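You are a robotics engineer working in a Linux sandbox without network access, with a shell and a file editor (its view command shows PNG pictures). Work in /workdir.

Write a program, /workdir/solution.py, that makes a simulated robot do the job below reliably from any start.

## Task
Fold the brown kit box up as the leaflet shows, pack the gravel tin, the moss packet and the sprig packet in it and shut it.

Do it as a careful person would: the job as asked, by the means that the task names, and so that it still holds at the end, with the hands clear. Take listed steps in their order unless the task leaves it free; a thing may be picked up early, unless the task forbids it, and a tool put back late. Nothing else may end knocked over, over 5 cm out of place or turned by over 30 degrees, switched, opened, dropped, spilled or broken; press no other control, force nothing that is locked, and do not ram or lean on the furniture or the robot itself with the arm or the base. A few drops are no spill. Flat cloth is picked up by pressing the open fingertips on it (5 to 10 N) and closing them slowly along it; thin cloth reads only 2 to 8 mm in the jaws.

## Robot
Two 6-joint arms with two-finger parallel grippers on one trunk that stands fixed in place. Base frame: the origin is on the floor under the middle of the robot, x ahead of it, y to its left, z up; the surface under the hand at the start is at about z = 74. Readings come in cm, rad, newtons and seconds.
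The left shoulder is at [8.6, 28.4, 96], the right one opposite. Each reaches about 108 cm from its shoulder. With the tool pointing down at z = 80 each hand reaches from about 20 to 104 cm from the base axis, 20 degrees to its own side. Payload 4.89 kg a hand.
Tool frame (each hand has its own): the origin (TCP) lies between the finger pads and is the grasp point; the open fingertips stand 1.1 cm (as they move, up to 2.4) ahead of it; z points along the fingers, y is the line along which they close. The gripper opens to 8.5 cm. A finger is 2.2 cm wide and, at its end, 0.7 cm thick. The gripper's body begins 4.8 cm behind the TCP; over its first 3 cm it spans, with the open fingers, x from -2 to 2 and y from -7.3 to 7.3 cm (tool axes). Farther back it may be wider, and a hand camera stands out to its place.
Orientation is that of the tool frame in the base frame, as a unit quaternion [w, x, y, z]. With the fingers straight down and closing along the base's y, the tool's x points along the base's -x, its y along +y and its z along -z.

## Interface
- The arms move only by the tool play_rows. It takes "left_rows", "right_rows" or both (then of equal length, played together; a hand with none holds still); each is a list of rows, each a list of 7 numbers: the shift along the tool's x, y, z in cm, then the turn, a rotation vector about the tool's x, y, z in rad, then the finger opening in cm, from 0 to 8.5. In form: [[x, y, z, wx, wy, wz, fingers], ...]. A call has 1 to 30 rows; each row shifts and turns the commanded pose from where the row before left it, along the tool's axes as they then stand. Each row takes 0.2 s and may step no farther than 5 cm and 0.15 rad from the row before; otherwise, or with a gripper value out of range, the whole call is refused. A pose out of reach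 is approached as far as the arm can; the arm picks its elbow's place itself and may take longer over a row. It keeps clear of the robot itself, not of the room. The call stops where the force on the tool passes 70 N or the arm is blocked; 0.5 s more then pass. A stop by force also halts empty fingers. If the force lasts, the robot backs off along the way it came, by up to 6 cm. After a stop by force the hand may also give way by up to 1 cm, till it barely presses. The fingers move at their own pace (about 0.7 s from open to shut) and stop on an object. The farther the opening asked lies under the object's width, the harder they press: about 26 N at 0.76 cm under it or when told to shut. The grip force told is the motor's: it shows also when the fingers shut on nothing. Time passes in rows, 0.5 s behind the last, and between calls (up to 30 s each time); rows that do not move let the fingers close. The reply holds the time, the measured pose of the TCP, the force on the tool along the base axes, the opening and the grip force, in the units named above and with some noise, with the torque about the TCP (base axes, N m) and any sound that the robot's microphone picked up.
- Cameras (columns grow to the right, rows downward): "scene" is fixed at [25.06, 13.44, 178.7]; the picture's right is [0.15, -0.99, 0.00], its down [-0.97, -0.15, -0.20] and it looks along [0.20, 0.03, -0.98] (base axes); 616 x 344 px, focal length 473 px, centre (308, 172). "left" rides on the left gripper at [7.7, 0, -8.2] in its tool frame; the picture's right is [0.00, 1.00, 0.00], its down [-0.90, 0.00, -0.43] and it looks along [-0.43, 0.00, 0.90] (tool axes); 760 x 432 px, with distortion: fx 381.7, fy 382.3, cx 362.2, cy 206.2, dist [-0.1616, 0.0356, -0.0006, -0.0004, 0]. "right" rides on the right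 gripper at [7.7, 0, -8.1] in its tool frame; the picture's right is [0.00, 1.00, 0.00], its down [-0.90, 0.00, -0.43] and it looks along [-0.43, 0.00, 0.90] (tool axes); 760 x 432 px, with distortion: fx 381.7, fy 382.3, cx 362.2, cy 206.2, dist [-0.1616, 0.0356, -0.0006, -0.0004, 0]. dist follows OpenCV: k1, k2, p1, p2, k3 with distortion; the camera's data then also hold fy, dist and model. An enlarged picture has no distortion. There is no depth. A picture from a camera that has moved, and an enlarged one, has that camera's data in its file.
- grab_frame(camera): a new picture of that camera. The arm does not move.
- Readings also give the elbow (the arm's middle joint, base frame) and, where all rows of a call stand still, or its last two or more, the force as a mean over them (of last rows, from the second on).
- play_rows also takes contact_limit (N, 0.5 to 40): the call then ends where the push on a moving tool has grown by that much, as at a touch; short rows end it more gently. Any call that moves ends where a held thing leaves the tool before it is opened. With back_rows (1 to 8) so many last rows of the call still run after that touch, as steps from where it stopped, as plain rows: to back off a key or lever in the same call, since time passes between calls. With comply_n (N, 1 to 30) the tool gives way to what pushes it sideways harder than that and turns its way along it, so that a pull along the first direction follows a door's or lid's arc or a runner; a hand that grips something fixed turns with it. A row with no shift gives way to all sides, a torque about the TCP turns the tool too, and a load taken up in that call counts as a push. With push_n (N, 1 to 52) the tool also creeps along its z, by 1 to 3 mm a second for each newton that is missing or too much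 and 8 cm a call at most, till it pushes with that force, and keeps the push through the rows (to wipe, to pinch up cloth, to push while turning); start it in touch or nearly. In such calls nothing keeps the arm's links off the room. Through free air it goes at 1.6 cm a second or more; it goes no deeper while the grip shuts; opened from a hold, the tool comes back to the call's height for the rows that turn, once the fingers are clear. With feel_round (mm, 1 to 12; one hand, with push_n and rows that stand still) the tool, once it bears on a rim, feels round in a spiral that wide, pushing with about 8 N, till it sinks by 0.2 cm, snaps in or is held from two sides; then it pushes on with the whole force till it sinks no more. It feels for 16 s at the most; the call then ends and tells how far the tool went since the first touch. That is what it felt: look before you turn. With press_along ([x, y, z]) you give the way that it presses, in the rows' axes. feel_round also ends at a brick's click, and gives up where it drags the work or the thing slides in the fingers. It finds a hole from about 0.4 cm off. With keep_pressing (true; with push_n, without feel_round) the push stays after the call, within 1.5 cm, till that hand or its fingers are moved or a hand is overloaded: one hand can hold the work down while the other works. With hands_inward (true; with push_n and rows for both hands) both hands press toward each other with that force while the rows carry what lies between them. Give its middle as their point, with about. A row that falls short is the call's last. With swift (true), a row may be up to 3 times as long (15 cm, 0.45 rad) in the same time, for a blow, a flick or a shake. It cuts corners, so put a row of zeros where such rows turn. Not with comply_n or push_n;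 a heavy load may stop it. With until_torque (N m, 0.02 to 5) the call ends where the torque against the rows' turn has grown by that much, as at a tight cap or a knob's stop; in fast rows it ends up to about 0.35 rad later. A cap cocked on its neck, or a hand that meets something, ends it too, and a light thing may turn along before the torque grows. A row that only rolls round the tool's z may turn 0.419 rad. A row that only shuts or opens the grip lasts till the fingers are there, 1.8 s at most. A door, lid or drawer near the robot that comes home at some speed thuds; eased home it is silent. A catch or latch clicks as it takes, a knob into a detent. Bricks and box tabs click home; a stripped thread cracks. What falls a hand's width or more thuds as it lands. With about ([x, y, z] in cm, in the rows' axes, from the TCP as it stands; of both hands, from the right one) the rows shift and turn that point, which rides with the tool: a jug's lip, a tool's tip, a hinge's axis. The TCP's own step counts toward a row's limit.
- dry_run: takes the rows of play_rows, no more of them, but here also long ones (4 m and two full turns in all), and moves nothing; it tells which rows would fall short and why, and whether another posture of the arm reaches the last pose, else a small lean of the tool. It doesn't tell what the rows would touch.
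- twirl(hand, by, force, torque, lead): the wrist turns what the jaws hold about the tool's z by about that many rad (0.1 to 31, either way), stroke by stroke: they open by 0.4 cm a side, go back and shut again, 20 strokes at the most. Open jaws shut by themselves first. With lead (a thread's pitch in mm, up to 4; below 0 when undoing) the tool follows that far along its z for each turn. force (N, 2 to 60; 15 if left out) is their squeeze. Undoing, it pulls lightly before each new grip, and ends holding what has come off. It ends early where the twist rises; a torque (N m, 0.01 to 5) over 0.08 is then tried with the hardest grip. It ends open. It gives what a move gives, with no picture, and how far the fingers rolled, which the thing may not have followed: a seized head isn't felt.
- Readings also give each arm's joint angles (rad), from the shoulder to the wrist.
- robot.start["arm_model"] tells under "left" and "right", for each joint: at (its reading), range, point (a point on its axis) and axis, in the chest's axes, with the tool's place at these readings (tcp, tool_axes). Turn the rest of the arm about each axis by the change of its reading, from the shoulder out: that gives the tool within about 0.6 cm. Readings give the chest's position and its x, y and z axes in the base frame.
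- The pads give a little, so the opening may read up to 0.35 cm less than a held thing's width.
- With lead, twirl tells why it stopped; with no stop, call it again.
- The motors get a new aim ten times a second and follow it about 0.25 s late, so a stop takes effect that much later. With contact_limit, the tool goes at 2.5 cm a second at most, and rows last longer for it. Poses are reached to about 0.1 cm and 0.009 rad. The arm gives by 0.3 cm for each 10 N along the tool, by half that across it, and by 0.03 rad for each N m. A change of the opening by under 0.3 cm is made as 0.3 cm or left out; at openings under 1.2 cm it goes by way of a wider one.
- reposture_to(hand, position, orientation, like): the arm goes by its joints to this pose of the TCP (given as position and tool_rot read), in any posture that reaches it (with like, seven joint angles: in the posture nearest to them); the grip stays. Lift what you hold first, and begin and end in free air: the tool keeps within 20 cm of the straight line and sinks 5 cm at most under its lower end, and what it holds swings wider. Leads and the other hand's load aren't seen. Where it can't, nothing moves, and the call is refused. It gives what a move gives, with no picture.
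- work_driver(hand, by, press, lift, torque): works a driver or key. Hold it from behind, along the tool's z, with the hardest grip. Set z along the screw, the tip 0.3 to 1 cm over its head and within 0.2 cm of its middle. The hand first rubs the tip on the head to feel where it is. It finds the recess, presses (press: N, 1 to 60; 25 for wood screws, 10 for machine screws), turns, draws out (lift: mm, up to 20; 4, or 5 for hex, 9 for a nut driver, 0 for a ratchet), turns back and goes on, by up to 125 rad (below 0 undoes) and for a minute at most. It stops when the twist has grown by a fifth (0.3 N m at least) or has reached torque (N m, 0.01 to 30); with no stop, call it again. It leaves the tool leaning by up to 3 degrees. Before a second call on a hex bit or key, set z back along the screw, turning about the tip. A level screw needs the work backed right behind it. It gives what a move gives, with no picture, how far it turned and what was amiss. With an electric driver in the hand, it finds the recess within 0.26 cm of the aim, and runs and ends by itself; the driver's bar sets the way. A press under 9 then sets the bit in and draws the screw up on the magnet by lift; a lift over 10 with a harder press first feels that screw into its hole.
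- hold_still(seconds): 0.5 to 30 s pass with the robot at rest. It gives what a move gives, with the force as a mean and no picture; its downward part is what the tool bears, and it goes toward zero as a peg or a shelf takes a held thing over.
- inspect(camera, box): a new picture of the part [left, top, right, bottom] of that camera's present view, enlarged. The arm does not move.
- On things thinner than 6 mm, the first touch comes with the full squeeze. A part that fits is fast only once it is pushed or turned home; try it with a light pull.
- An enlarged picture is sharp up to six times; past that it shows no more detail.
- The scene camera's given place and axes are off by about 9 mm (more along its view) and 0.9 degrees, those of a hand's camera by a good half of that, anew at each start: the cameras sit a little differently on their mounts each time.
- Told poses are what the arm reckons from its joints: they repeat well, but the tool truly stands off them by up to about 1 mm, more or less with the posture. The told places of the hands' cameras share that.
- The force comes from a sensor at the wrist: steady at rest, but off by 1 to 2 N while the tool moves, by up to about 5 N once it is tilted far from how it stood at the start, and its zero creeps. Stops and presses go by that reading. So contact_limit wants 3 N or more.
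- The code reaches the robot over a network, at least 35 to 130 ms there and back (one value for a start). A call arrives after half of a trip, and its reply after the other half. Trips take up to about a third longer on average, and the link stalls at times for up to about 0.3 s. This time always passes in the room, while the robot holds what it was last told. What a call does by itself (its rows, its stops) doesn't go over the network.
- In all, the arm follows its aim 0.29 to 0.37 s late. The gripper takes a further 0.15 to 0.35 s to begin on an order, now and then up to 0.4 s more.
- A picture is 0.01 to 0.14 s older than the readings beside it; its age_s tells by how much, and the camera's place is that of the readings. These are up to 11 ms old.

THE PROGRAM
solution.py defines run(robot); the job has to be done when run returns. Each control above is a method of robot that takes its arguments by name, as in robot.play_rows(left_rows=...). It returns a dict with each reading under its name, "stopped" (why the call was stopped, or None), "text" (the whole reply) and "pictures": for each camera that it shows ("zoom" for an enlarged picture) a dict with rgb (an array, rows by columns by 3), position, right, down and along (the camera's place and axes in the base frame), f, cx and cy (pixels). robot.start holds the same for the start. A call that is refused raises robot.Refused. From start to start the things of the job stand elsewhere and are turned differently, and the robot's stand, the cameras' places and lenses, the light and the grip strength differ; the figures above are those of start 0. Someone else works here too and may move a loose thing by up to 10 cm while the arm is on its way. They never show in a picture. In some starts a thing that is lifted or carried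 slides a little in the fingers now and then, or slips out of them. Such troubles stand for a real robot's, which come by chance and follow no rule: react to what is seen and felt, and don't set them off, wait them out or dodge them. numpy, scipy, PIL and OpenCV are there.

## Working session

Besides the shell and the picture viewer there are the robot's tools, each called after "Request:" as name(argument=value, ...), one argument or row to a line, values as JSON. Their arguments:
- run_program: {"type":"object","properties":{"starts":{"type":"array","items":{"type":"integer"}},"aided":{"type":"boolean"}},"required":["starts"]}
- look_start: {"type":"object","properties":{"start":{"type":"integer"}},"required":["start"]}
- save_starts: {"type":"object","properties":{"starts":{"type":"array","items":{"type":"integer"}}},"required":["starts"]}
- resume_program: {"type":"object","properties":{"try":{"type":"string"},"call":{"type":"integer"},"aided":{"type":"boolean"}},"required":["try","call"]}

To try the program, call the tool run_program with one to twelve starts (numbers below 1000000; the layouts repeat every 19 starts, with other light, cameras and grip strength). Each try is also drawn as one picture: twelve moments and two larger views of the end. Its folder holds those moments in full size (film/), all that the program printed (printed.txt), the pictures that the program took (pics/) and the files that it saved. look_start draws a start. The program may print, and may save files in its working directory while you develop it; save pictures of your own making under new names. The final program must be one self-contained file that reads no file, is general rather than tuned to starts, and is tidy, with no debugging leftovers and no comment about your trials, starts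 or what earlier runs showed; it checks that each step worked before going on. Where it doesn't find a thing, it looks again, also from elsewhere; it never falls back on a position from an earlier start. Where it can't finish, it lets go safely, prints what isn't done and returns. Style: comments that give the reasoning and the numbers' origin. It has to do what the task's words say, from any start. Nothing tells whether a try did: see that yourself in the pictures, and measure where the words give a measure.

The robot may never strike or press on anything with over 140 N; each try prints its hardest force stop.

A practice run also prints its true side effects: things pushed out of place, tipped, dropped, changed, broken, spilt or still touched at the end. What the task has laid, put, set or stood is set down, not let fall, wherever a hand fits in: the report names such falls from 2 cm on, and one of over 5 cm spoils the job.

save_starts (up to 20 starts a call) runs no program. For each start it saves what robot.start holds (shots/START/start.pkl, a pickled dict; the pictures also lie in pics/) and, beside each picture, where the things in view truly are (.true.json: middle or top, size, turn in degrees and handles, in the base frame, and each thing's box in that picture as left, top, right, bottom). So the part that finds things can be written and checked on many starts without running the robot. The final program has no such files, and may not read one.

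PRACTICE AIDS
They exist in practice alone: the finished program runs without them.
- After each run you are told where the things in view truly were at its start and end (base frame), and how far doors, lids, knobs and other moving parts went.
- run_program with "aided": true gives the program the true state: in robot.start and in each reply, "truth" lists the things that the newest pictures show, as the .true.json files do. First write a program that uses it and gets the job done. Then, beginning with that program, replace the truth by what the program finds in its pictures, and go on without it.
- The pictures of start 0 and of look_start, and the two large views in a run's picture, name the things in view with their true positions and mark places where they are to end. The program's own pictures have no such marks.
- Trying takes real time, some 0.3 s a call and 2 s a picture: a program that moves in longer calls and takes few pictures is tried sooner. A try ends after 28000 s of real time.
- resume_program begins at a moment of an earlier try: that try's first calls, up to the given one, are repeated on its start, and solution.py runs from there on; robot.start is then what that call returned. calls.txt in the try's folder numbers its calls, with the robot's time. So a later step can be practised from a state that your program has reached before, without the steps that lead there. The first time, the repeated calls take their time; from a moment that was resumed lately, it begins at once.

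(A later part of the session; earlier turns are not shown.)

Request:
run_program(
  starts=[41,42,43,44,45,46,47,48,49,50],
  aided=false,
)

```text
start 41: the program ran to its end; ended at 753 s after 369 calls; force stops 0; side effects: none; picture: runs/108_start41/film.png
truly, at the start (base frame, cm): brown kit box middle [42.6, 21.5, 74.1], turned 0.0 degrees; gravel tin middle [31.8, -11.2, 75.0], turned -170.0 degrees; brown kit box inside top [42.6, 21.7, 74.3], turned 0.0 degrees; moss packet middle [42.3, -6.8, 75.0], turned -5.0 degrees; sprig packet middle [63.6, -7.7, 75.0], turned 9.0 degrees; leaflet middle [75.3, 36.8, 87.3], turned -91.0 degrees; brown kit box right lid wing middle [53.3, 46.0, 74.1], turned to 0.0 degrees (shut 90.0, open 0.0); brown kit box right back ear middle [54.3, 33.8, 74.1], turned to 0.0 degrees (shut 90.0, open 0.0); brown kit box lid middle [42.5, 45.6, 74.1], turned to 0.0 degrees (shut 90.0, open 0.0); brown kit box back wall middle [42.5, 33.8, 74.1], turned to -0.0 degrees (shut 90.0, open 0.0); brown kit box lid flap middle [42.5, 57.0, 74.1], turned to 0.0 degrees (shut 90.0, open 0.0); brown kit box right side middle [54.4, 21.5, 74.1], turned to 0.0 degrees (shut 90.0, open 0.0); brown kit box right front ear middle [54.4, 9.3, 74.1], turned to -0.0 degrees (shut 90.0, open 0.0); brown kit box inner wall middle [42.6, 3.3, 74.1], turned to -0.0 degrees (shut 90.0, open 0.0); brown kit box left lid wing middle [31.7, 46.0, 74.1], turned to 0.0 degrees (shut 90.0, open 0.0); brown kit box wall top middle [42.6, 6.2, 74.1], turned to -0.0 degrees (shut 90.0, open 0.0)
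truly, at the end (base frame, cm): brown kit box wall top middle [46.2, -17.0, 79.4], turned to 94.4 degrees (shut 90.0, open 0.0); brown kit box front wall middle [46.2, -17.4, 76.8], turned to 89.5 degrees (shut 90.0, open 0.0); brown kit box lid flap middle [46.2, -16.3, 76.9], turned to 85.1 degrees (shut 90.0, open 0.0); brown kit box inner wall middle [46.2, -16.7, 76.8], turned to 86.0 degrees (shut 90.0, open 0.0); brown kit box lid middle [46.3, -7.0, 79.3], turned to 93.3 degrees (shut 90.0, open 0.0); brown kit box right lid wing middle [55.0, -7.3, 77.2], turned to 89.6 degrees (shut 90.0, open 0.0); brown kit box right side middle [55.4, -7.7, 76.8], turned to 90.5 degrees (shut 90.0, open 0.0); brown kit box left lid wing middle [37.6, -7.3, 77.2], turned to 89.2 degrees (shut 90.0, open 0.0); brown kit box left side middle [37.1, -7.7, 76.8], turned to 89.8 degrees (shut 90.0, open 0.0); brown kit box back wall middle [46.3, 2.1, 76.8], turned to 87.7 degrees (shut 90.0, open 0.0); leaflet middle [75.3, 36.8, 87.3], turned -91.0 degrees
truly, parts that move: brown kit box right lid wing turns from 90 (shut) to 0 (open) degrees: 0 at the start, 0 to 153.5 on the way, 89.6 at the end; brown kit box right back ear turns from 90 (shut) to 0 (open) degrees: 0 at the start, 0 to 150.8 on the way, 89.5 at the end; brown kit box lid turns from 90 (shut) to 0 (open) degrees: 0 at the start, -2.5 to 93.4 on the way, 93.3 at the end; brown kit box back wall turns from 90 (shut) to 0 (open) degrees: -0 at the start, -0.2 to 90.5 on the way, 87.7 at the end; brown kit box lid flap turns from 90 (shut) to 0 (open) degrees: 0 at the start, 0 to 110.7 on the way, 85.1 at the end; brown kit box right side turns from 90 (shut) to 0 (open) degrees: 0 at the start, 0 to 130.6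 on the way, 90.5 at the end; brown kit box right front ear turns from 90 (shut) to 0 (open) degrees: -0 at the start, -0 to 138.5 on the way, 89.6 at the end; brown kit box inner wall turns from 90 (shut) to 0 (open) degrees: -0 at the start, -0 to 110.4 on the way, 86 at the end
The box is folded, packed and shut.

start 42: the program ran to its end; ended at 754 s after 359 calls; force stops 0; side effects: none; picture: runs/108_start42/film.png
truly, at the start (base frame, cm): brown kit box middle [50.2, 21.1, 74.1], turned -5.0 degrees; gravel tin middle [36.2, -7.8, 75.0], turned 49.0 degrees; brown kit box inside top [50.2, 21.3, 74.3], turned -5.0 degrees; moss packet middle [58.9, -16.5, 75.0], turned 57.0 degrees; sprig packet middle [55.9, -6.0, 75.0], turned 153.0 degrees; leaflet middle [83.7, 18.7, 87.3], turned -98.0 degrees; brown kit box right back ear middle [62.9, 32.4, 74.1], turned to 0.0 degrees (shut 90.0, open 0.0); brown kit box right lid wing middle [62.9, 44.6, 74.1], turned to 0.0 degrees (shut 90.0, open 0.0); brown kit box right side middle [61.9, 20.1, 74.1], turned to 0.0 degrees (shut 90.0, open 0.0); brown kit box back wall middle [51.2, 33.4, 74.1], turned to -0.0 degrees (shut 90.0, open 0.0); brown kit box lid middle [52.2, 45.2, 74.1], turned to 0.0 degrees (shut 90.0, open 0.0); brown kit box inner wall middle [48.7, 2.9, 74.1], turned to -0.0 degrees (shut 90.0, open 0.0); brown kit box wall top middle [48.9, 5.9, 74.1], turned to -0.0 degrees (shut 90.0, open 0.0); brown kit box right front ear middle [60.9, 7.9, 74.1], turned to -0.0 degrees (shut 90.0, open 0.0); brown kit box front wall middle [49.1, 8.8, 74.1], turned to -0.0 degrees (shut 90.0, open 0.0); brown kit box lid flap middle [53.1, 56.5, 74.1], turned to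 0.0 degrees (shut 90.0, open 0.0)
truly, at the end (base frame, cm): brown kit box wall top middle [47.7, -17.5, 79.4], turned to 94.5 degrees (shut 90.0, open 0.0); brown kit box front wall middle [47.7, -17.8, 76.8], turned to 89.5 degrees (shut 90.0, open 0.0); brown kit box lid flap middle [47.6, -16.7, 77.0], turned to 85.3 degrees (shut 90.0, open 0.0); brown kit box inner wall middle [47.6, -17.1, 76.8], turned to 85.9 degrees (shut 90.0, open 0.0); brown kit box lid middle [47.5, -7.4, 79.3], turned to 93.2 degrees (shut 90.0, open 0.0); brown kit box right lid wing middle [56.3, -7.6, 77.2], turned to 89.6 degrees (shut 90.0, open 0.0); brown kit box right side middle [56.7, -8.0, 76.8], turned to 89.8 degrees (shut 90.0, open 0.0); brown kit box left lid wing middle [38.8, -7.8, 77.2], turned to 90.1 degrees (shut 90.0, open 0.0); brown kit box left side middle [38.4, -8.2, 76.8], turned to 89.8 degrees (shut 90.0, open 0.0); brown kit box back wall middle [47.4, 1.7, 76.8], turned to 87.7 degrees (shut 90.0, open 0.0); leaflet middle [83.7, 18.7, 87.3], turned -98.0 degrees
truly, parts that move: brown kit box right back ear turns from 90 (shut) to 0 (open) degrees: 0 at the start, 0 to 150.5 on the way, 89.5 at the end; brown kit box right lid wing turns from 90 (shut) to 0 (open) degrees: 0 at the start, 0 to 153.6 on the way, 89.6 at the end; brown kit box right side turns from 90 (shut) to 0 (open) degrees: 0 at the start, 0 to 131 on the way, 89.8 at the end; brown kit box back wall turns from 90 (shut) to 0 (open) degrees: -0 at the start, -0.2 to 90.6 on the way, 87.7 at the end; brown kit box lid turns from 90 (shut) to 0 (open) degrees: 0 at the start, -2.5 to 93.2 on the way, 93.2 at the end; brown kit box inner wall turns from 90 (shut) to 0 (open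) degrees: -0 at the start, -0.1 to 109.1 on the way, 85.9 at the end; brown kit box wall top turns from 90 (shut) to 0 (open) degrees: -0 at the start, -0 to 97 on the way, 94.5 at the end; brown kit box right front ear turns from 90 (shut) to 0 (open) degrees: -0 at the start, -0 to 138.7 on the way, 89.6 at the end
The box is folded, packed and shut.

start 43: the program ran to its end; ended at 751 s after 358 calls; force stops 0; side effects: none; picture: runs/108_start43/film.png
truly, at the start (base frame, cm): brown kit box middle [47.5, 17.7, 74.1], turned -1.0 degrees; gravel tin middle [47.8, -10.8, 75.0], turned -151.0 degrees; brown kit box inside top [47.5, 17.9, 74.3], turned -1.0 degrees; moss packet middle [35.1, -12.2, 75.0], turned 57.0 degrees; sprig packet middle [62.3, -18.6, 75.0], turned 15.0 degrees; leaflet middle [78.4, 16.1, 87.3], turned -103.0 degrees; brown kit box right back ear middle [59.6, 29.7, 74.1], turned to 0.0 degrees (shut 90.0, open 0.0); brown kit box right side middle [59.3, 17.5, 74.1], turned to 0.0 degrees (shut 90.0, open 0.0); brown kit box right lid wing middle [58.8, 41.9, 74.1], turned to 0.0 degrees (shut 90.0, open 0.0); brown kit box back wall middle [47.8, 30.0, 74.1], turned to -0.0 degrees (shut 90.0, open 0.0); brown kit box lid middle [48.0, 41.8, 74.1], turned to 0.0 degrees (shut 90.0, open 0.0); brown kit box right front ear middle [59.1, 5.2, 74.1], turned to -0.0 degrees (shut 90.0, open 0.0); brown kit box front wall middle [47.3, 5.4, 74.1], turned to -0.0 degrees (shut 90.0, open 0.0); brown kit box left back ear middle [36.0, 30.2, 74.1], turned to 0.0 degrees (shut 90.0, open 0.0); brown kit box left side middle [35.7, 17.9, 74.1], turned to 0.0 degrees (shut 90.0, open 0.0); brown kit box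 wall top middle [47.2, 2.4, 74.1], turned to -0.0 degrees (shut 90.0, open 0.0)
truly, at the end (base frame, cm): brown kit box wall top middle [46.2, -17.5, 79.4], turned to 94.0 degrees (shut 90.0, open 0.0); brown kit box lid flap middle [46.2, -16.7, 77.0], turned to 85.6 degrees (shut 90.0, open 0.0); brown kit box front wall middle [46.2, -17.8, 76.8], turned to 89.5 degrees (shut 90.0, open 0.0); brown kit box inner wall middle [46.2, -17.1, 76.8], turned to 86.3 degrees (shut 90.0, open 0.0); brown kit box lid middle [46.1, -7.4, 79.3], turned to 93.0 degrees (shut 90.0, open 0.0); brown kit box right lid wing middle [54.7, -7.6, 77.3], turned to 91.3 degrees (shut 90.0, open 0.0); brown kit box right side middle [55.2, -8.0, 76.8], turned to 90.0 degrees (shut 90.0, open 0.0); brown kit box left lid wing middle [37.3, -7.8, 77.3], turned to 88.6 degrees (shut 90.0, open 0.0); brown kit box left side middle [36.9, -8.2, 76.8], turned to 89.7 degrees (shut 90.0, open 0.0); brown kit box back wall middle [45.9, 1.7, 76.8], turned to 87.6 degrees (shut 90.0, open 0.0); leaflet middle [78.4, 16.1, 87.3], turned -103.0 degrees
truly, parts that move: brown kit box right back ear turns from 90 (shut) to 0 (open) degrees: 0 at the start, -0.1 to 150.8 on the way, 89.5 at the end; brown kit box right side turns from 90 (shut) to 0 (open) degrees: 0 at the start, 0 to 131.6 on the way, 90 at the end; brown kit box right lid wing turns from 90 (shut) to 0 (open) degrees: 0 at the start, 0 to 156.5 on the way, 91.3 at the end; brown kit box back wall turns from 90 (shut) to 0 (open) degrees: -0 at the start, -0.2 to 90.5 on the way, 87.6 at the end; brown kit box lid turns from 90 (shut) to 0 (open) degrees: 0 at the start, -2.5 to 93 on the way, 93 at the end; brown kit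 box right front ear turns from 90 (shut) to 0 (open) degrees: -0 at the start, -0 to 139.4 on the way, 89.6 at the end; brown kit box front wall turns from 90 (shut) to 0 (open) degrees: -0 at the start, -0 to 91.1 on the way, 89.5 at the end; brown kit box left back ear turns from 90 (shut) to 0 (open) degrees: 0 at the start, -0.1 to 150.9 on the way, 89.5 at the end
The box is folded, packed and shut.

start 44: the program ran to its end; ended at 767 s after 376 calls; force stops 0; side effects: none; picture: runs/108_start44/film.png
truly, at the start (base frame, cm): brown kit box middle [50.1, 5.8, 74.1], turned -19.0 degrees; gravel tin middle [44.3, -22.5, 75.0], turned -124.0 degrees; brown kit box inside top [50.1, 6.0, 74.3], turned -19.0 degrees; moss packet middle [66.3, -29.7, 75.0], turned -104.0 degrees; sprig packet middle [68.8, -19.4, 75.0], turned 87.0 degrees; brown kit box back wall middle [54.2, 17.4, 74.1], turned to -0.0 degrees (shut 90.0, open 0.0); brown kit box right back ear middle [65.3, 13.5, 74.1], turned to 0.0 degrees (shut 90.0, open 0.0); brown kit box right side middle [61.2, 1.9, 74.1], turned to 0.0 degrees (shut 90.0, open 0.0); brown kit box left back ear middle [43.0, 21.3, 74.1], turned to 0.0 degrees (shut 90.0, open 0.0); brown kit box lid middle [58.1, 28.6, 74.1], turned to 0.0 degrees (shut 90.0, open 0.0); brown kit box left side middle [38.9, 9.7, 74.1], turned to 0.0 degrees (shut 90.0, open 0.0); brown kit box right lid wing middle [68.4, 25.3, 74.1], turned to 0.0 degrees (shut 90.0, open 0.0); brown kit box left lid wing middle [48.0, 32.5, 74.1], turned to 0.0 degrees (shut 90.0, open 0.0); brown kit box front wall middle [46.0, -5.8, 74.1], turned to -0.0 degrees (shut 90.0, open 0.0); brown kit box right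 front ear middle [57.1, -9.7, 74.1], turned to -0.0 degrees (shut 90.0, open 0.0); leaflet middle [85.8, 9.8, 87.3], turned -96.0 degrees
truly, at the end (base frame, cm): brown kit box middle [53.5, -8.2, 74.1], turned -1.0 degrees; brown kit box wall top middle [53.4, -17.5, 79.4], turned to 94.0 degrees (shut 90.0, open 0.0); brown kit box front wall middle [53.4, -17.8, 76.8], turned to 89.5 degrees (shut 90.0, open 0.0); brown kit box inner wall middle [53.4, -17.2, 76.8], turned to 86.5 degrees (shut 90.0, open 0.0); brown kit box lid flap middle [53.4, -16.7, 76.8], turned to 84.7 degrees (shut 90.0, open 0.0); brown kit box lid middle [53.5, -7.5, 79.2], turned to 93.7 degrees (shut 90.0, open 0.0); brown kit box right lid wing middle [62.2, -7.9, 77.1], turned to 90.5 degrees (shut 90.0, open 0.0); brown kit box right side middle [62.7, -8.3, 76.8], turned to 89.7 degrees (shut 90.0, open 0.0); brown kit box left lid wing middle [44.8, -7.6, 77.1], turned to 89.6 degrees (shut 90.0, open 0.0); brown kit box left side middle [44.4, -8.0, 76.8], turned to 89.7 degrees (shut 90.0, open 0.0); brown kit box back wall middle [53.7, 1.6, 76.8], turned to 87.7 degrees (shut 90.0, open 0.0); leaflet middle [85.8, 9.8, 87.3], turned -96.0 degrees
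truly, parts that move: brown kit box back wall turns from 90 (shut) to 0 (open) degrees: -0 at the start, -0.2 to 90.5 on the way, 87.7 at the end; brown kit box right back ear turns from 90 (shut) to 0 (open) degrees: 0 at the start, -0.1 to 150.4 on the way, 89.5 at the end; brown kit box right side turns from 90 (shut) to 0 (open) degrees: 0 at the start, 0 to 131.7 on the way, 89.7 at the end; brown kit box left back ear turns from 90 (shut) to 0 (open) degrees: 0 at the start, 0 to 150.8 on the way, 89.5 at the end; brown kit box lid turns from 90 (shut) to 0 (open) degrees: 0 at the start, -2.5 to 93.7 on the way, 93.7 at the end; brown kit box left side turns from 90 (shut) to 0 (open) degrees: 0 at the start, 0 to 127.9 on the way, 89.7 at the end; brown kit box right lid wing turns from 90 (shut) to 0 (open) degrees: 0 at the start, 0 to 155.5 on the way, 90.5 at the end; brown kit box left lid wing turns from 90 (shut) to 0 (open) degrees: 0 at the start, 0 to 154 on the way, 89.6 at the end
The box is folded, packed and shut.

start 45: the program ran to its end; ended at 783 s after 366 calls; force stops 0; side effects: none; picture: runs/108_start45/film.png
truly, at the start (base frame, cm): brown kit box middle [49.7, 9.2, 74.1], turned -2.0 degrees; gravel tin middle [37.7, -20.7, 75.0], turned 166.0 degrees; brown kit box inside top [49.7, 9.4, 74.3], turned -2.0 degrees; moss packet middle [66.1, -8.1, 75.0], turned 64.0 degrees; sprig packet middle [53.3, -26.8, 75.0], turned -179.0 degrees; leaflet middle [81.2, 29.1, 87.3], turned -91.0 degrees; brown kit box right back ear middle [62.0, 20.9, 74.1], turned to 0.0 degrees (shut 90.0, open 0.0); brown kit box inner wall middle [49.0, -9.1, 74.1], turned to -0.0 degrees (shut 90.0, open 0.0); brown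 kit box right side middle [61.5, 8.7, 74.1], turned to 0.0 degrees (shut 90.0, open 0.0); brown kit box back wall middle [50.3, 21.5, 74.1], turned to -0.0 degrees (shut 90.0, open 0.0); brown kit box right lid wing middle [61.5, 33.2, 74.1], turned to 0.0 degrees (shut 90.0, open 0.0); brown kit box wall top middle [49.1, -6.1, 74.1], turned to -0.0 degrees (shut 90.0, open 0.0); brown kit box lid middle [50.8, 33.3, 74.1], turned to 0.0 degrees (shut 90.0, open 0.0); brown kit box front wall middle [49.2, -3.1, 74.1], turned to -0.0 degrees (shut 90.0, open 0.0); brown kit box right front ear middle [61.0, -3.6, 74.1], turned to -0.0 degrees (shut 90.0, open 0.0); brown kit box left front ear middle [37.4, -2.6, 74.1], turned to -0.0 degrees (shut 90.0, open 0.0)
truly, at the end (base frame, cm): brown kit box wall top middle [48.8, -17.7, 79.4], turned to 94.1 degrees (shut 90.0, open 0.0); brown kit box front wall middle [48.8, -18.0, 76.8], turned to 89.5 degrees (shut 90.0, open 0.0); brown kit box lid flap middle [48.8, -16.9, 77.0], turned to 85.4 degrees (shut 90.0, open 0.0); brown kit box inner wall middle [48.8, -17.4, 76.8], turned to 86.4 degrees (shut 90.0, open 0.0); brown kit box lid middle [48.8, -7.6, 79.3], turned to 93.1 degrees (shut 90.0, open 0.0); brown kit box right lid wing middle [57.4, -8.0, 77.2], turned to 91.9 degrees (shut 90.0, open 0.0); brown kit box right side middle [57.9, -8.4, 76.8], turned to 90.3 degrees (shut 90.0, open 0.0); brown kit box left lid wing middle [40.0, -8.0, 77.2], turned to 88.7 degrees (shut 90.0, open 0.0); brown kit box left side middle [39.6, -8.4, 76.8], turned to 89.7 degrees (shut 90.0, open 0.0); brown kit box back wall middle [48.8, 1.4, 76.8], turned to 87.7 degrees (shut 90.0, open 0.0); leaflet middle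 [81.2, 29.1, 87.3], turned -91.0 degrees
truly, parts that move: brown kit box right back ear turns from 90 (shut) to 0 (open) degrees: 0 at the start, -0.1 to 150.7 on the way, 89.5 at the end; brown kit box inner wall turns from 90 (shut) to 0 (open) degrees: -0 at the start, -0 to 110.5 on the way, 86.4 at the end; brown kit box right side turns from 90 (shut) to 0 (open) degrees: 0 at the start, 0 to 132.5 on the way, 90.3 at the end; brown kit box back wall turns from 90 (shut) to 0 (open) degrees: -0 at the start, -0.2 to 90.6 on the way, 87.7 at the end; brown kit box right lid wing turns from 90 (shut) to 0 (open) degrees: 0 at the start, 0 to 157.4 on the way, 91.9 at the end; brown kit box wall top turns from 90 (shut) to 0 (open) degrees: -0 at the start, -0 to 97 on the way, 94.1 at the end; brown kit box lid turns from 90 (shut) to 0 (open) degrees: 0 at the start, -2.5 to 93.1 on the way, 93.1 at the end; brown kit box front wall turns from 90 (shut) to 0 (open) degrees: -0 at the start, -0 to 91.2 on the way, 89.5 at the end
The box is folded, packed and shut.

start 46: the program ran to its end; ended at 820 s after 397 calls; force stops 0; side effects: none; picture: runs/108_start46/film.png
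truly, at the start (base frame, cm): brown kit box middle [38.5, 19.6, 74.1], turned -37.0 degrees; gravel tin middle [53.9, -1.5, 75.0], turned -172.0 degrees; brown kit box inside top [38.6, 19.7, 74.3], turned -37.0 degrees; moss packet middle [41.6, -21.7, 75.0], turned -93.0 degrees; sprig packet middle [44.9, -11.1, 75.0], turned -62.0 degrees; leaflet middle [77.5, 27.7, 87.3], turned -90.0 degrees; brown kit box right lid wing middle [62.0, 32.4, 74.1], turned to 0.0 degrees (shut 90.0, open 0.0); brown kit box lid middle [53.2, 38.7, 74.1], turned to 0.0 degrees (shut 90.0, open 0.0); brown kit box lid flap middle [60.1, 47.7, 74.1], turned to 0.0 degrees (shut 90.0, open 0.0); brown kit box right back ear middle [55.3, 22.1, 74.1], turned to 0.0 degrees (shut 90.0, open 0.0); brown kit box back wall middle [46.0, 29.4, 74.1], turned to -0.0 degrees (shut 90.0, open 0.0); brown kit box left lid wing middle [44.8, 45.6, 74.1], turned to 0.0 degrees (shut 90.0, open 0.0); brown kit box left back ear middle [36.6, 36.5, 74.1], turned to 0.0 degrees (shut 90.0, open 0.0); brown kit box right side middle [47.9, 12.4, 74.1], turned to 0.0 degrees (shut 90.0, open 0.0); brown kit box right front ear middle [40.4, 2.7, 74.1], turned to -0.0 degrees (shut 90.0, open 0.0); brown kit box left side middle [29.1, 26.7, 74.1], turned to 0.0 degrees (shut 90.0, open 0.0)
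truly, at the end (base frame, cm): brown kit box wall top middle [46.1, -17.6, 79.4], turned to 94.1 degrees (shut 90.0, open 0.0); brown kit box lid flap middle [46.1, -16.8, 77.1], turned to 85.9 degrees (shut 90.0, open 0.0); brown kit box front wall middle [46.1, -17.9, 76.8], turned to 89.5 degrees (shut 90.0, open 0.0); brown kit box inner wall middle [46.1, -17.2, 76.8], turned to 86.1 degrees (shut 90.0, open 0.0); brown kit box lid middle [46.1, -7.5, 79.4], turned to 92.8 degrees (shut 90.0, open 0.0); brown kit box right lid wing middle [54.8, -7.9, 77.3], turned to 90.8 degrees (shut 90.0, open 0.0); brown kit box right side middle [55.3, -8.3, 76.8], turned to 89.7 degrees (shut 90.0, open 0.0); brown kit box left lid wing middle [37.4, -7.8, 77.3], turned to 89.1 degrees (shut 90.0, open 0.0); brown kit box left side middle [37.0, -8.2, 76.8], turned to 89.7 degrees (shut 90.0, open 0.0); brown kit box back wall middle [46.2, 1.5, 76.8], turned to 87.6 degrees (shut 90.0, open 0.0); leaflet middle [77.5, 27.7, 87.3], turned -90.0 degrees
truly, parts that move: brown kit box right lid wing turns from 90 (shut) to 0 (open) degrees: 0 at the start, 0 to 155.8 on the way, 90.8 at the end; brown kit box lid turns from 90 (shut) to 0 (open) degrees: 0 at the start, -2.5 to 92.8 on the way, 92.8 at the end; brown kit box lid flap turns from 90 (shut) to 0 (open) degrees: 0 at the start, 0 to 110.8 on the way, 85.9 at the end; brown kit box right back ear turns from 90 (shut) to 0 (open) degrees: 0 at the start, 0 to 149.3 on the way, 89.5 at the end; brown kit box back wall turns from 90 (shut) to 0 (open) degrees: -0 at the start, -0.2 to 90.7 on the way, 87.6 at the end; brown kit box left lid wing turns from 90 (shut) to 0 (open) degrees: 0 at the start, 0 to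 152.9 on the way, 89.1 at the end; brown kit box left back ear turns from 90 (shut) to 0 (open) degrees: 0 at the start, 0 to 150.7 on the way, 89.5 at the end; brown kit box right side turns from 90 (shut) to 0 (open) degrees: 0 at the start, 0 to 130.7 on the way, 89.7 at the end
Trying again: a finger has landed on the gravel tin or on something beside it
The box is folded, packed and shut.

start 47: the program ran to its end; ended at 770 s after 379 calls; force stops 0; side effects: none; picture: runs/108_start47/film.png
truly, at the start (base frame, cm): brown kit box middle [39.8, 24.7, 74.1], turned 18.0 degrees; gravel tin middle [56.7, -17.1, 75.0], turned -77.0 degrees; brown kit box inside top [39.7, 24.9, 74.3], turned 18.0 degrees; moss packet middle [26.7, -11.0, 75.0], turned 50.0 degrees; sprig packet middle [38.3, -11.3, 75.0], turned -77.0 degrees; leaflet middle [68.3, 37.8, 87.3], turned -90.0 degrees; brown kit box right side middle [51.0, 28.4, 74.1], turned to 0.0 degrees (shut 90.0, open 0.0); brown kit box right front ear middle [54.8, 16.7, 74.1], turned to -0.0 degrees (shut 90.0, open 0.0); brown kit box right back ear middle [47.2, 40.0, 74.1], turned to 0.0 degrees (shut 90.0, open 0.0); brown kit box inner wall middle [45.4, 7.4, 74.1], turned to -0.0 degrees (shut 90.0, open 0.0); brown kit box wall top middle [44.5, 10.2, 74.1], turned to -0.0 degrees (shut 90.0, open 0.0); brown kit box front wall middle [43.6, 13.0, 74.1], turned to -0.0 degrees (shut 90.0, open 0.0); brown kit box back wall middle [36.0, 36.5, 74.1], turned to -0.0 degrees (shut 90.0, open 0.0); brown kit box right lid wing middle [42.5, 51.4, 74.1], turned to 0.0 degrees (shut 90.0, open 0.0)
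truly, at the end (base frame, cm): brown kit box wall top middle [39.9, -17.6, 79.4], turned to 94.3 degrees (shut 90.0, open 0.0); brown kit box front wall middle [39.9, -17.9, 76.8], turned to 89.5 degrees (shut 90.0, open 0.0); brown kit box lid flap middle [39.9, -16.8, 77.0], turned to 85.3 degrees (shut 90.0, open 0.0); brown kit box inner wall middle [39.9, -17.2, 76.8], turned to 86.1 degrees (shut 90.0, open 0.0); brown kit box lid middle [39.9, -7.5, 79.3], turned to 93.2 degrees (shut 90.0, open 0.0); brown kit box right lid wing middle [48.6, -7.8, 77.2], turned to 90.5 degrees (shut 90.0, open 0.0); brown kit box right side middle [49.0, -8.2, 76.8], turned to 89.7 degrees (shut 90.0, open 0.0); brown kit box left lid wing middle [31.2, -7.8, 77.2], turned to 90.1 degrees (shut 90.0, open 0.0); brown kit box left side middle [30.7, -8.2, 76.8], turned to 89.7 degrees (shut 90.0, open 0.0); brown kit box back wall middle [39.9, 1.6, 76.8], turned to 87.7 degrees (shut 90.0, open 0.0); leaflet middle [68.3, 37.8, 87.3], turned -90.0 degrees
truly, parts that move: brown kit box right side turns from 90 (shut) to 0 (open) degrees: 0 at the start, 0 to 129.1 on the way, 89.7 at the end; brown kit box right front ear turns from 90 (shut) to 0 (open) degrees: -0 at the start, -0 to 138.4 on the way, 89.6 at the end; brown kit box right back ear turns from 90 (shut) to 0 (open) degrees: 0 at the start, 0 to 151.1 on the way, 89.5 at the end; brown kit box inner wall turns from 90 (shut) to 0 (open) degrees: -0 at the start, -0 to 108.7 on the way, 86.1 at the end; brown kit box wall top turns from 90 (shut) to 0 (open) degrees: -0 at the start, -0 to 97.3 on the way, 94.3 at the end; brown kit box front wall turns from 90 (shut) to 0 (open) degrees: -0 at the start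, -0 to 91.2 on the way, 89.5 at the end; brown kit box back wall turns from 90 (shut) to 0 (open) degrees: -0 at the start, -0.2 to 90.5 on the way, 87.7 at the end; brown kit box right lid wing turns from 90 (shut) to 0 (open) degrees: 0 at the start, 0 to 155.2 on the way, 90.5 at the end
Trying again: the gravel tin is not between the fingers
The box is folded, packed and shut.

start 48: the program ran to its end; ended at 782 s after 377 calls; force stops 0; side effects: none; picture: runs/108_start48/film.png
truly, at the start (base frame, cm): brown kit box middle [39.3, 11.7, 74.1], turned -19.0 degrees; gravel tin middle [48.9, -15.9, 75.0], turned -35.0 degrees; brown kit box inside top [39.3, 11.8, 74.3], turned -19.0 degrees; moss packet middle [35.9, -17.7, 75.0], turned -75.0 degrees; sprig packet middle [58.3, -23.5, 75.0], turned 88.0 degrees; leaflet middle [77.7, 21.2, 87.3], turned -95.0 degrees; brown kit box right back ear middle [54.4, 19.5, 74.1], turned to 0.0 degrees (shut 90.0, open 0.0); brown kit box right lid wing middle [57.3, 31.5, 74.1], turned to 0.0 degrees (shut 90.0, open 0.0); brown kit box right side middle [50.5, 7.9, 74.1], turned to 0.0 degrees (shut 90.0, open 0.0); brown kit box back wall middle [43.2, 23.4, 74.1], turned to -0.0 degrees (shut 90.0, open 0.0); brown kit box lid middle [46.9, 34.5, 74.1], turned to 0.0 degrees (shut 90.0, open 0.0); brown kit box right front ear middle [46.6, -3.7, 74.1], turned to -0.0 degrees (shut 90.0, open 0.0); brown kit box lid flap middle [50.5, 45.3, 74.1], turned to 0.0 degrees (shut 90.0, open 0.0); brown kit box left back ear middle [32.0, 27.0, 74.1], turned to 0.0 degrees (shut 90.0, open 0.0); brown kit box front wall middle [35.3, 0.0, 74.1], turned to -0.0 degrees (shut 90.0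, open 0.0); brown kit box left lid wing middle [36.8, 38.3, 74.1], turned to 0.0 degrees (shut 90.0, open 0.0)
truly, at the end (base frame, cm): brown kit box wall top middle [45.9, -17.5, 79.4], turned to 94.4 degrees (shut 90.0, open 0.0); brown kit box lid flap middle [45.9, -16.8, 77.1], turned to 85.8 degrees (shut 90.0, open 0.0); brown kit box front wall middle [45.9, -17.9, 76.8], turned to 89.5 degrees (shut 90.0, open 0.0); brown kit box inner wall middle [45.9, -17.2, 76.8], turned to 85.9 degrees (shut 90.0, open 0.0); brown kit box lid middle [46.0, -7.5, 79.4], turned to 92.9 degrees (shut 90.0, open 0.0); brown kit box right lid wing middle [54.7, -7.9, 77.3], turned to 89.9 degrees (shut 90.0, open 0.0); brown kit box right side middle [55.1, -8.3, 76.8], turned to 89.7 degrees (shut 90.0, open 0.0); brown kit box left lid wing middle [37.2, -7.7, 77.3], turned to 88.9 degrees (shut 90.0, open 0.0); brown kit box left side middle [36.8, -8.1, 76.8], turned to 89.7 degrees (shut 90.0, open 0.0); brown kit box back wall middle [46.1, 1.6, 76.8], turned to 87.6 degrees (shut 90.0, open 0.0); leaflet middle [77.7, 21.2, 87.3], turned -95.0 degrees
truly, parts that move: brown kit box right back ear turns from 90 (shut) to 0 (open) degrees: 0 at the start, -0.3 to 151.6 on the way, 89.5 at the end; brown kit box right lid wing turns from 90 (shut) to 0 (open) degrees: 0 at the start, 0 to 154.3 on the way, 89.9 at the end; brown kit box right side turns from 90 (shut) to 0 (open) degrees: 0 at the start, 0 to 134.1 on the way, 89.7 at the end; brown kit box back wall turns from 90 (shut) to 0 (open) degrees: -0 at the start, -0.2 to 90.5 on the way, 87.6 at the end; brown kit box lid turns from 90 (shut) to 0 (open) degrees: 0 at the start, -2.5 to 92.9 on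 the way, 92.9 at the end; brown kit box right front ear turns from 90 (shut) to 0 (open) degrees: -0 at the start, -0.1 to 139.5 on the way, 89.6 at the end; brown kit box lid flap turns from 90 (shut) to 0 (open) degrees: 0 at the start, 0 to 109.7 on the way, 85.8 at the end; brown kit box left back ear turns from 90 (shut) to 0 (open) degrees: 0 at the start, 0 to 150.8 on the way, 89.5 at the end
The box is folded, packed and shut.

start 49: the program ran to its end; ended at 722 s after 360 calls; force stops 0; side effects: none; picture: runs/108_start49/film.png
truly, at the start (base frame, cm): brown kit box middle [47.4, 20.0, 74.1], turned -11.0 degrees; gravel tin middle [67.0, -3.3, 75.0], turned 84.0 degrees; brown kit box inside top [47.4, 20.2, 74.3], turned -11.0 degrees; moss packet middle [37.8, -6.3, 75.0], turned 84.0 degrees; sprig packet middle [51.6, -15.7, 75.0], turned 34.0 degrees; leaflet middle [77.6, 37.0, 87.3], turned -85.0 degrees; brown kit box right lid wing middle [62.7, 41.9, 74.1], turned to 0.0 degrees (shut 90.0, open 0.0); brown kit box right back ear middle [61.3, 29.7, 74.1], turned to 0.0 degrees (shut 90.0, open 0.0); brown kit box inner wall middle [43.8, 2.1, 74.1], turned to -0.0 degrees (shut 90.0, open 0.0); brown kit box right front ear middle [56.6, 5.7, 74.1], turned to -0.0 degrees (shut 90.0, open 0.0); brown kit box lid middle [52.1, 43.7, 74.1], turned to 0.0 degrees (shut 90.0, open 0.0); brown kit box wall top middle [44.4, 5.0, 74.1], turned to -0.0 degrees (shut 90.0, open 0.0); brown kit box lid flap middle [54.3, 54.8, 74.1], turned to 0.0 degrees (shut 90.0, open 0.0); brown kit box front wall middle [45.0, 7.9, 74.1], turned to -0.0 degrees (shut 90.0, open 0.0); brown kit box back wall middle [49.8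, 32.1, 74.1], turned to -0.0 degrees (shut 90.0, open 0.0); brown kit box right side middle [59.0, 17.7, 74.1], turned to 0.0 degrees (shut 90.0, open 0.0)
truly, at the end (base frame, cm): brown kit box wall top middle [46.0, -17.8, 79.4], turned to 94.3 degrees (shut 90.0, open 0.0); brown kit box front wall middle [46.0, -18.1, 76.8], turned to 89.5 degrees (shut 90.0, open 0.0); brown kit box inner wall middle [46.0, -17.5, 76.8], turned to 86.1 degrees (shut 90.0, open 0.0); brown kit box lid flap middle [46.0, -17.0, 76.9], turned to 85.0 degrees (shut 90.0, open 0.0); brown kit box lid middle [46.0, -7.7, 79.3], turned to 93.5 degrees (shut 90.0, open 0.0); brown kit box right lid wing middle [54.6, -8.0, 77.2], turned to 91.1 degrees (shut 90.0, open 0.0); brown kit box right side middle [55.1, -8.4, 76.8], turned to 89.7 degrees (shut 90.0, open 0.0); brown kit box left lid wing middle [37.3, -8.1, 77.2], turned to 89.8 degrees (shut 90.0, open 0.0); brown kit box left side middle [36.8, -8.5, 76.8], turned to 89.7 degrees (shut 90.0, open 0.0); brown kit box back wall middle [45.9, 1.3, 76.8], turned to 87.7 degrees (shut 90.0, open 0.0); leaflet middle [77.6, 37.0, 87.3], turned -85.0 degrees
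truly, parts that move: brown kit box right lid wing turns from 90 (shut) to 0 (open) degrees: 0 at the start, 0 to 156.4 on the way, 91.1 at the end; brown kit box right back ear turns from 90 (shut) to 0 (open) degrees: 0 at the start, -0.1 to 151.1 on the way, 89.5 at the end; brown kit box inner wall turns from 90 (shut) to 0 (open) degrees: -0 at the start, -0.1 to 110.1 on the way, 86.1 at the end; brown kit box right front ear turns from 90 (shut) to 0 (open) degrees: -0 at the start, -0 to 138.4 on the way, 89.6 at the end; brown kit box lid turns from 90 (shut) to 0 (open) degrees: 0 at the start, -2.5 to 93.5 on the way, 93.5 at the end; brown kit box wall top turns from 90 (shut) to 0 (open) degrees: -0 at the start, -0 to 97.2 on the way, 94.3 at the end; brown kit box lid flap turns from 90 (shut) to 0 (open) degrees: 0 at the start, 0 to 110.7 on the way, 85 at the end; brown kit box front wall turns from 90 (shut) to 0 (open) degrees: -0 at the start, -0 to 91.2 on the way, 89.5 at the end
The box is folded, packed and shut.

start 50: the program ran to its end; ended at 776 s after 373 calls; force stops 0; side effects: none; picture: runs/108_start50/film.png
truly, at the start (base frame, cm): brown kit box middle [47.1, 8.3, 74.1], turned -19.0 degrees; gravel tin middle [65.0, -7.4, 75.0], turned 100.0 degrees; brown kit box inside top [47.2, 8.5, 74.3], turned -19.0 degrees; moss packet middle [62.1, -22.2, 75.0], turned 146.0 degrees; sprig packet middle [33.8, -23.4, 75.0], turned 23.0 degrees; leaflet middle [83.0, 17.2, 87.3], turned -91.0 degrees; brown kit box right back ear middle [62.2, 16.2, 74.1], turned to 0.0 degrees (shut 90.0, open 0.0); brown kit box right lid wing middle [65.2, 28.1, 74.1], turned to 0.0 degrees (shut 90.0, open 0.0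); brown kit box lid middle [54.8, 31.2, 74.1], turned to 0.0 degrees (shut 90.0, open 0.0); brown kit box back wall middle [51.1, 20.0, 74.1], turned to -0.0 degrees (shut 90.0, open 0.0); brown kit box right side middle [58.4, 4.5, 74.1], turned to 0.0 degrees (shut 90.0, open 0.0); brown kit box lid flap middle [58.4, 41.9, 74.1], turned to 0.0 degrees (shut 90.0, open 0.0); brown kit box right front ear middle [54.4, -7.1, 74.1], turned to -0.0 degrees (shut 90.0, open 0.0); brown kit box left lid wing middle [44.7, 34.9, 74.1], turned to 0.0 degrees (shut 90.0, open 0.0); brown kit box left back ear middle [39.9, 23.7, 74.1], turned to 0.0 degrees (shut 90.0, open 0.0); brown kit box inner wall middle [41.3, -9.0, 74.1], turned to -0.0 degrees (shut 90.0, open 0.0)
truly, at the end (base frame, cm): brown kit box wall top middle [46.0, -17.3, 79.4], turned to 94.2 degrees (shut 90.0, open 0.0); brown kit box front wall middle [46.0, -17.6, 76.8], turned to 89.5 degrees (shut 90.0, open 0.0); brown kit box lid flap middle [46.0, -16.5, 77.0], turned to 85.3 degrees (shut 90.0, open 0.0); brown kit box inner wall middle [46.0, -16.9, 76.8], turned to 86.2 degrees (shut 90.0, open 0.0); brown kit box lid middle [46.2, -7.2, 79.3], turned to 93.2 degrees (shut 90.0, open 0.0); brown kit box right lid wing middle [54.8, -7.6, 77.2], turned to 90.5 degrees (shut 90.0, open 0.0); brown kit box right side middle [55.3, -8.0, 76.8], turned to 89.7 degrees (shut 90.0, open 0.0); brown kit box left lid wing middle [37.4, -7.4, 77.2], turned to 89.2 degrees (shut 90.0, open 0.0); brown kit box left side middle [37.0, -7.8, 76.8], turned to 89.7 degrees (shut 90.0, open 0.0); brown kit box back wall middle [46.3, 1.9, 76.8], turned to 87.7 degrees (shut 90.0, open 0.0); leaflet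 middle [83.0, 17.2, 87.3], turned -91.0 degrees
truly, parts that move: brown kit box right back ear turns from 90 (shut) to 0 (open) degrees: 0 at the start, -0.1 to 150.6 on the way, 89.5 at the end; brown kit box right lid wing turns from 90 (shut) to 0 (open) degrees: 0 at the start, 0 to 155.4 on the way, 90.5 at the end; brown kit box lid turns from 90 (shut) to 0 (open) degrees: 0 at the start, -2.5 to 93.2 on the way, 93.2 at the end; brown kit box back wall turns from 90 (shut) to 0 (open) degrees: -0 at the start, -0.2 to 90.5 on the way, 87.7 at the end; brown kit box right side turns from 90 (shut) to 0 (open) degrees: 0 at the start, 0 to 132.2 on the way, 89.7 at the end; brown kit box lid flap turns from 90 (shut) to 0 (open) degrees: 0 at the start, 0 to 107.6 on the way, 85.3 at the end; brown kit box right front ear turns from 90 (shut) to 0 (open) degrees: -0 at the start, -0 to 138.7 on the way, 89.6 at the end; brown kit box left lid wing turns from 90 (shut) to 0 (open) degrees: 0 at the start, 0 to 153.2 on the way, 89.2 at the end
The box is folded, packed and shut.
```

```bash
cd /workdir && wc -l solution.py && ls runs | tail -15 && ls runs/108_start46 && ls runs/108_start46/pics | tail -20
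```

```text
1594 solution.py
103_start35
104_start35
105_start1066
106_start1137
107_start1141
108_start41
108_start42
108_start43
108_start44
108_start45
108_start46
108_start47
108_start48
108_start49
108_start50
calls.txt
film
film.png
pics
printed.txt
solution.py
367_left.json
367_left.png
379_left.json
379_left.png
392_left.json
392_left.png
397_left.json
397_left.png
398_right.json
398_right.png
425_right.json
425_right.png
437_left.json
437_left.png
438_right.json
438_right.png
446_left.json
446_left.png
447_right.json
447_right.png
```

View /workdir/runs/108_start46/film.png

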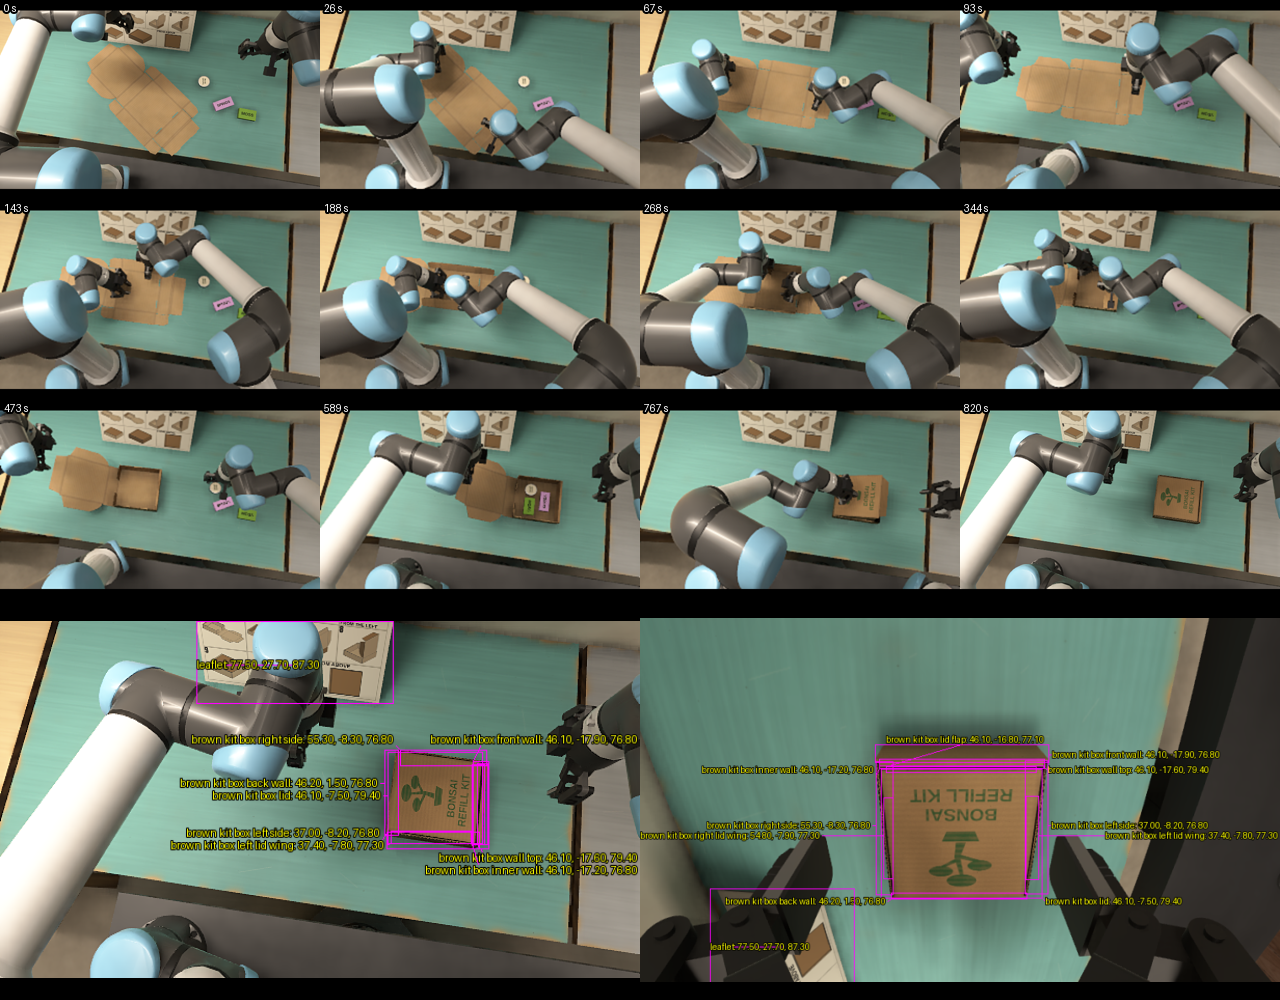

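```bash
cd /workdir && cat runs/108_start46/printed.txt; echo ------; cat runs/108_start47/printed.txt; cat dev/mont.py; for s in 41 42 43 44 45 46 47 48 49 50; do echo $s $(ls runs/108_start$s/pics/*.png | xargs -n1 basename | tail -14); done
```

```text
Trying again: a finger has landed on the gravel tin or on something beside it
The box is folded, packed and shut.
------
Trying again: the gravel tin is not between the fingers
The box is folded, packed and shut.
import sys,glob,os
from PIL import Image,ImageDraw
# usage: mont.py rundir|- cols scale names...
d=sys.argv[1]
if d=='-': d=sorted(glob.glob('/workdir/runs/*/'),key=os.path.getmtime)[-1]
elif not os.path.isdir(d): d=glob.glob(f'/workdir/runs/{int(d):03d}_*')[0]
cols=int(sys.argv[2]); sc=float(sys.argv[3]); fs=[]
for n in sys.argv[4:]: fs+=sorted(glob.glob(os.path.join(d,n+'.png')))
ims=[Image.open(f).convert('RGB') for f in fs]
w=int(max(i.size[0] for i in ims)*sc); h=int(max(i.size[1] for i in ims)*sc)
W=Image.new('RGB',(w*cols,h*((len(ims)+cols-1)//cols)))
for k,(i,f) in enumerate(zip(ims,fs)):
    s=min(w/i.size[0],h/i.size[1])
    i=i.resize((int(i.size[0]*s),int(i.size[1]*s)),Image.LANCZOS); ImageDraw.Draw(i).text((4,4),os.path.basename(f)[:-4],fill=(255,255,0)); W.paste(i,((k%cols)*w,(k//cols)*h))
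W.save('/workdir/pics/m.png'); print(d,W.size)
41 294_right.png 305_left.png 306_right.png 317_left.png 334_left.png 349_left.png 362_left.png 367_left.png 368_right.png 395_right.png 407_left.png 408_right.png 416_left.png 417_right.png
42 291_right.png 302_left.png 303_right.png 314_left.png 327_left.png 341_left.png 354_left.png 359_left.png 360_right.png 386_right.png 399_left.png 400_right.png 408_left.png 409_right.png
43 291_right.png 302_left.png 303_right.png 314_left.png 327_left.png 339_left.png 352_left.png 357_left.png 358_right.png 385_right.png 397_left.png 398_right.png 406_left.png 407_right.png
44 308_right.png 319_left.png 320_right.png 331_left.png 344_left.png 357_left.png 371_left.png 376_left.png 377_right.png 403_right.png 416_left.png 417_right.png 424_left.png 425_right.png
45 298_right.png 309_left.png 310_right.png 321_left.png 335_left.png 348_left.png 362_left.png 367_left.png 368_right.png 394_right.png 407_left.png 408_right.png 416_left.png 417_right.png
46 331_right.png 341_left.png 343_right.png 353_left.png 367_left.png 379_left.png 392_left.png 397_left.png 398_right.png 425_right.png 437_left.png 438_right.png 446_left.png 447_right.png
47 312_right.png 323_left.png 324_right.png 335_left.png 347_left.png 360_left.png 373_left.png 378_left.png 379_right.png 405_right.png 418_left.png 419_right.png 426_left.png 427_right.png
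48 309_right.png 320_left.png 321_right.png 331_left.png 346_left.png 359_left.png 372_left.png 377_left.png 378_right.png 404_right.png 417_left.png 418_right.png 425_left.png 426_right.png
49 293_right.png 304_left.png 305_right.png 315_left.png 329_left.png 341_left.png 354_left.png 359_left.png 360_right.png 386_right.png 399_left.png 400_right.png 408_left.png 409_right.png
50 308_right.png 319_left.png 320_right.png 331_left.png 343_left.png 355_left.png 368_left.png 373_left.png 374_right.png 400_right.png 413_left.png 414_right.png 421_left.png 422_right.png
```

```bash
cd /workdir && cat > dev/m108.py <<'E'
import glob,os,sys
from PIL import Image,ImageDraw
run=sys.argv[1]; idx=[int(x) for x in sys.argv[2].split(',')]; out=sys.argv[3]
ds=sorted(glob.glob(f'runs/{run}_start*'))
ims=[]
for d in ds:
    fs=sorted(glob.glob(d+'/pics/*.png'))
    for i in idx: ims.append((d.split('_')[-1]+' '+os.path.basename(fs[i]),Image.open(fs[i]).convert('RGB')))
cols=4; w,h=456,259
W=Image.new('RGB',(w*cols,h*((len(ims)+cols-1)//cols)))
for k,(n,i) in enumerate(ims):
    i=i.resize((w,h),Image.LANCZOS); ImageDraw.Draw(i).text((4,4),n,fill=(255,255,0)); W.paste(i,((k%cols)*w,(k//cols)*h))
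W.save(out)
E
python3 dev/m108.py 108 -14,-2 pics/m108.png; ls runs/108_start46/pics/*.png | xargs -n1 basename | tr '\n' ' '; echo; ls runs/108_start47/pics/*.png | xargs -n1 basename| tr '\n' ' '
```

```text
000_left.png 000_right.png 000_scene.png 003_left.png 004_right.png 008_left.png 009_right.png 013_left.png 014_right.png 034_left.png 035_right.png 053_left.png 054_right.png 058_left.png 059_right.png 063_left.png 064_right.png 067_left.png 068_right.png 072_left.png 073_right.png 077_left.png 078_right.png 082_right.png 092_right.png 107_right.png 123_right.png 132_right.png 140_right.png 145_left.png 155_left.png 163_left.png 171_left.png 176_right.png 223_left.png 224_right.png 244_left.png 245_right.png 248_left.png 249_right.png 252_right.png 263_right.png 266_right.png 269_left.png 270_right.png 273_right.png 286_right.png 289_left.png 290_right.png 294_right.png 306_right.png 310_left.png 311_right.png 314_right.png 327_right.png 330_left.png 331_right.png 341_left.png 343_right.png 353_left.png 367_left.png 379_left.png 392_left.png 397_left.png 398_right.png 425_right.png 437_left.png 438_right.png 446_left.png 447_right.png 
000_left.png 000_right.png 000_scene.png 003_left.png 004_right.png 008_left.png 009_right.png 013_left.png 014_right.png 033_left.png 034_right.png 037_left.png 038_right.png 042_left.png 043_right.png 047_left.png 048_right.png 051_left.png 052_right.png 056_left.png 057_right.png 061_right.png 071_right.png 087_right.png 101_right.png 110_right.png 119_right.png 124_left.png 133_left.png 142_left.png 150_left.png 156_right.png 203_left.png 204_right.png 224_left.png 225_right.png 228_left.png 229_right.png 233_right.png 244_right.png 248_right.png 251_left.png 252_right.png 255_right.png 268_right.png 271_left.png 272_right.png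 275_right.png 288_right.png 291_left.png 292_right.png 295_right.png 308_right.png 311_left.png 312_right.png 323_left.png 324_right.png 335_left.png 347_left.png 360_left.png 373_left.png 378_left.png 379_right.png 405_right.png 418_left.png 419_right.png 426_left.png 427_right.png 
```

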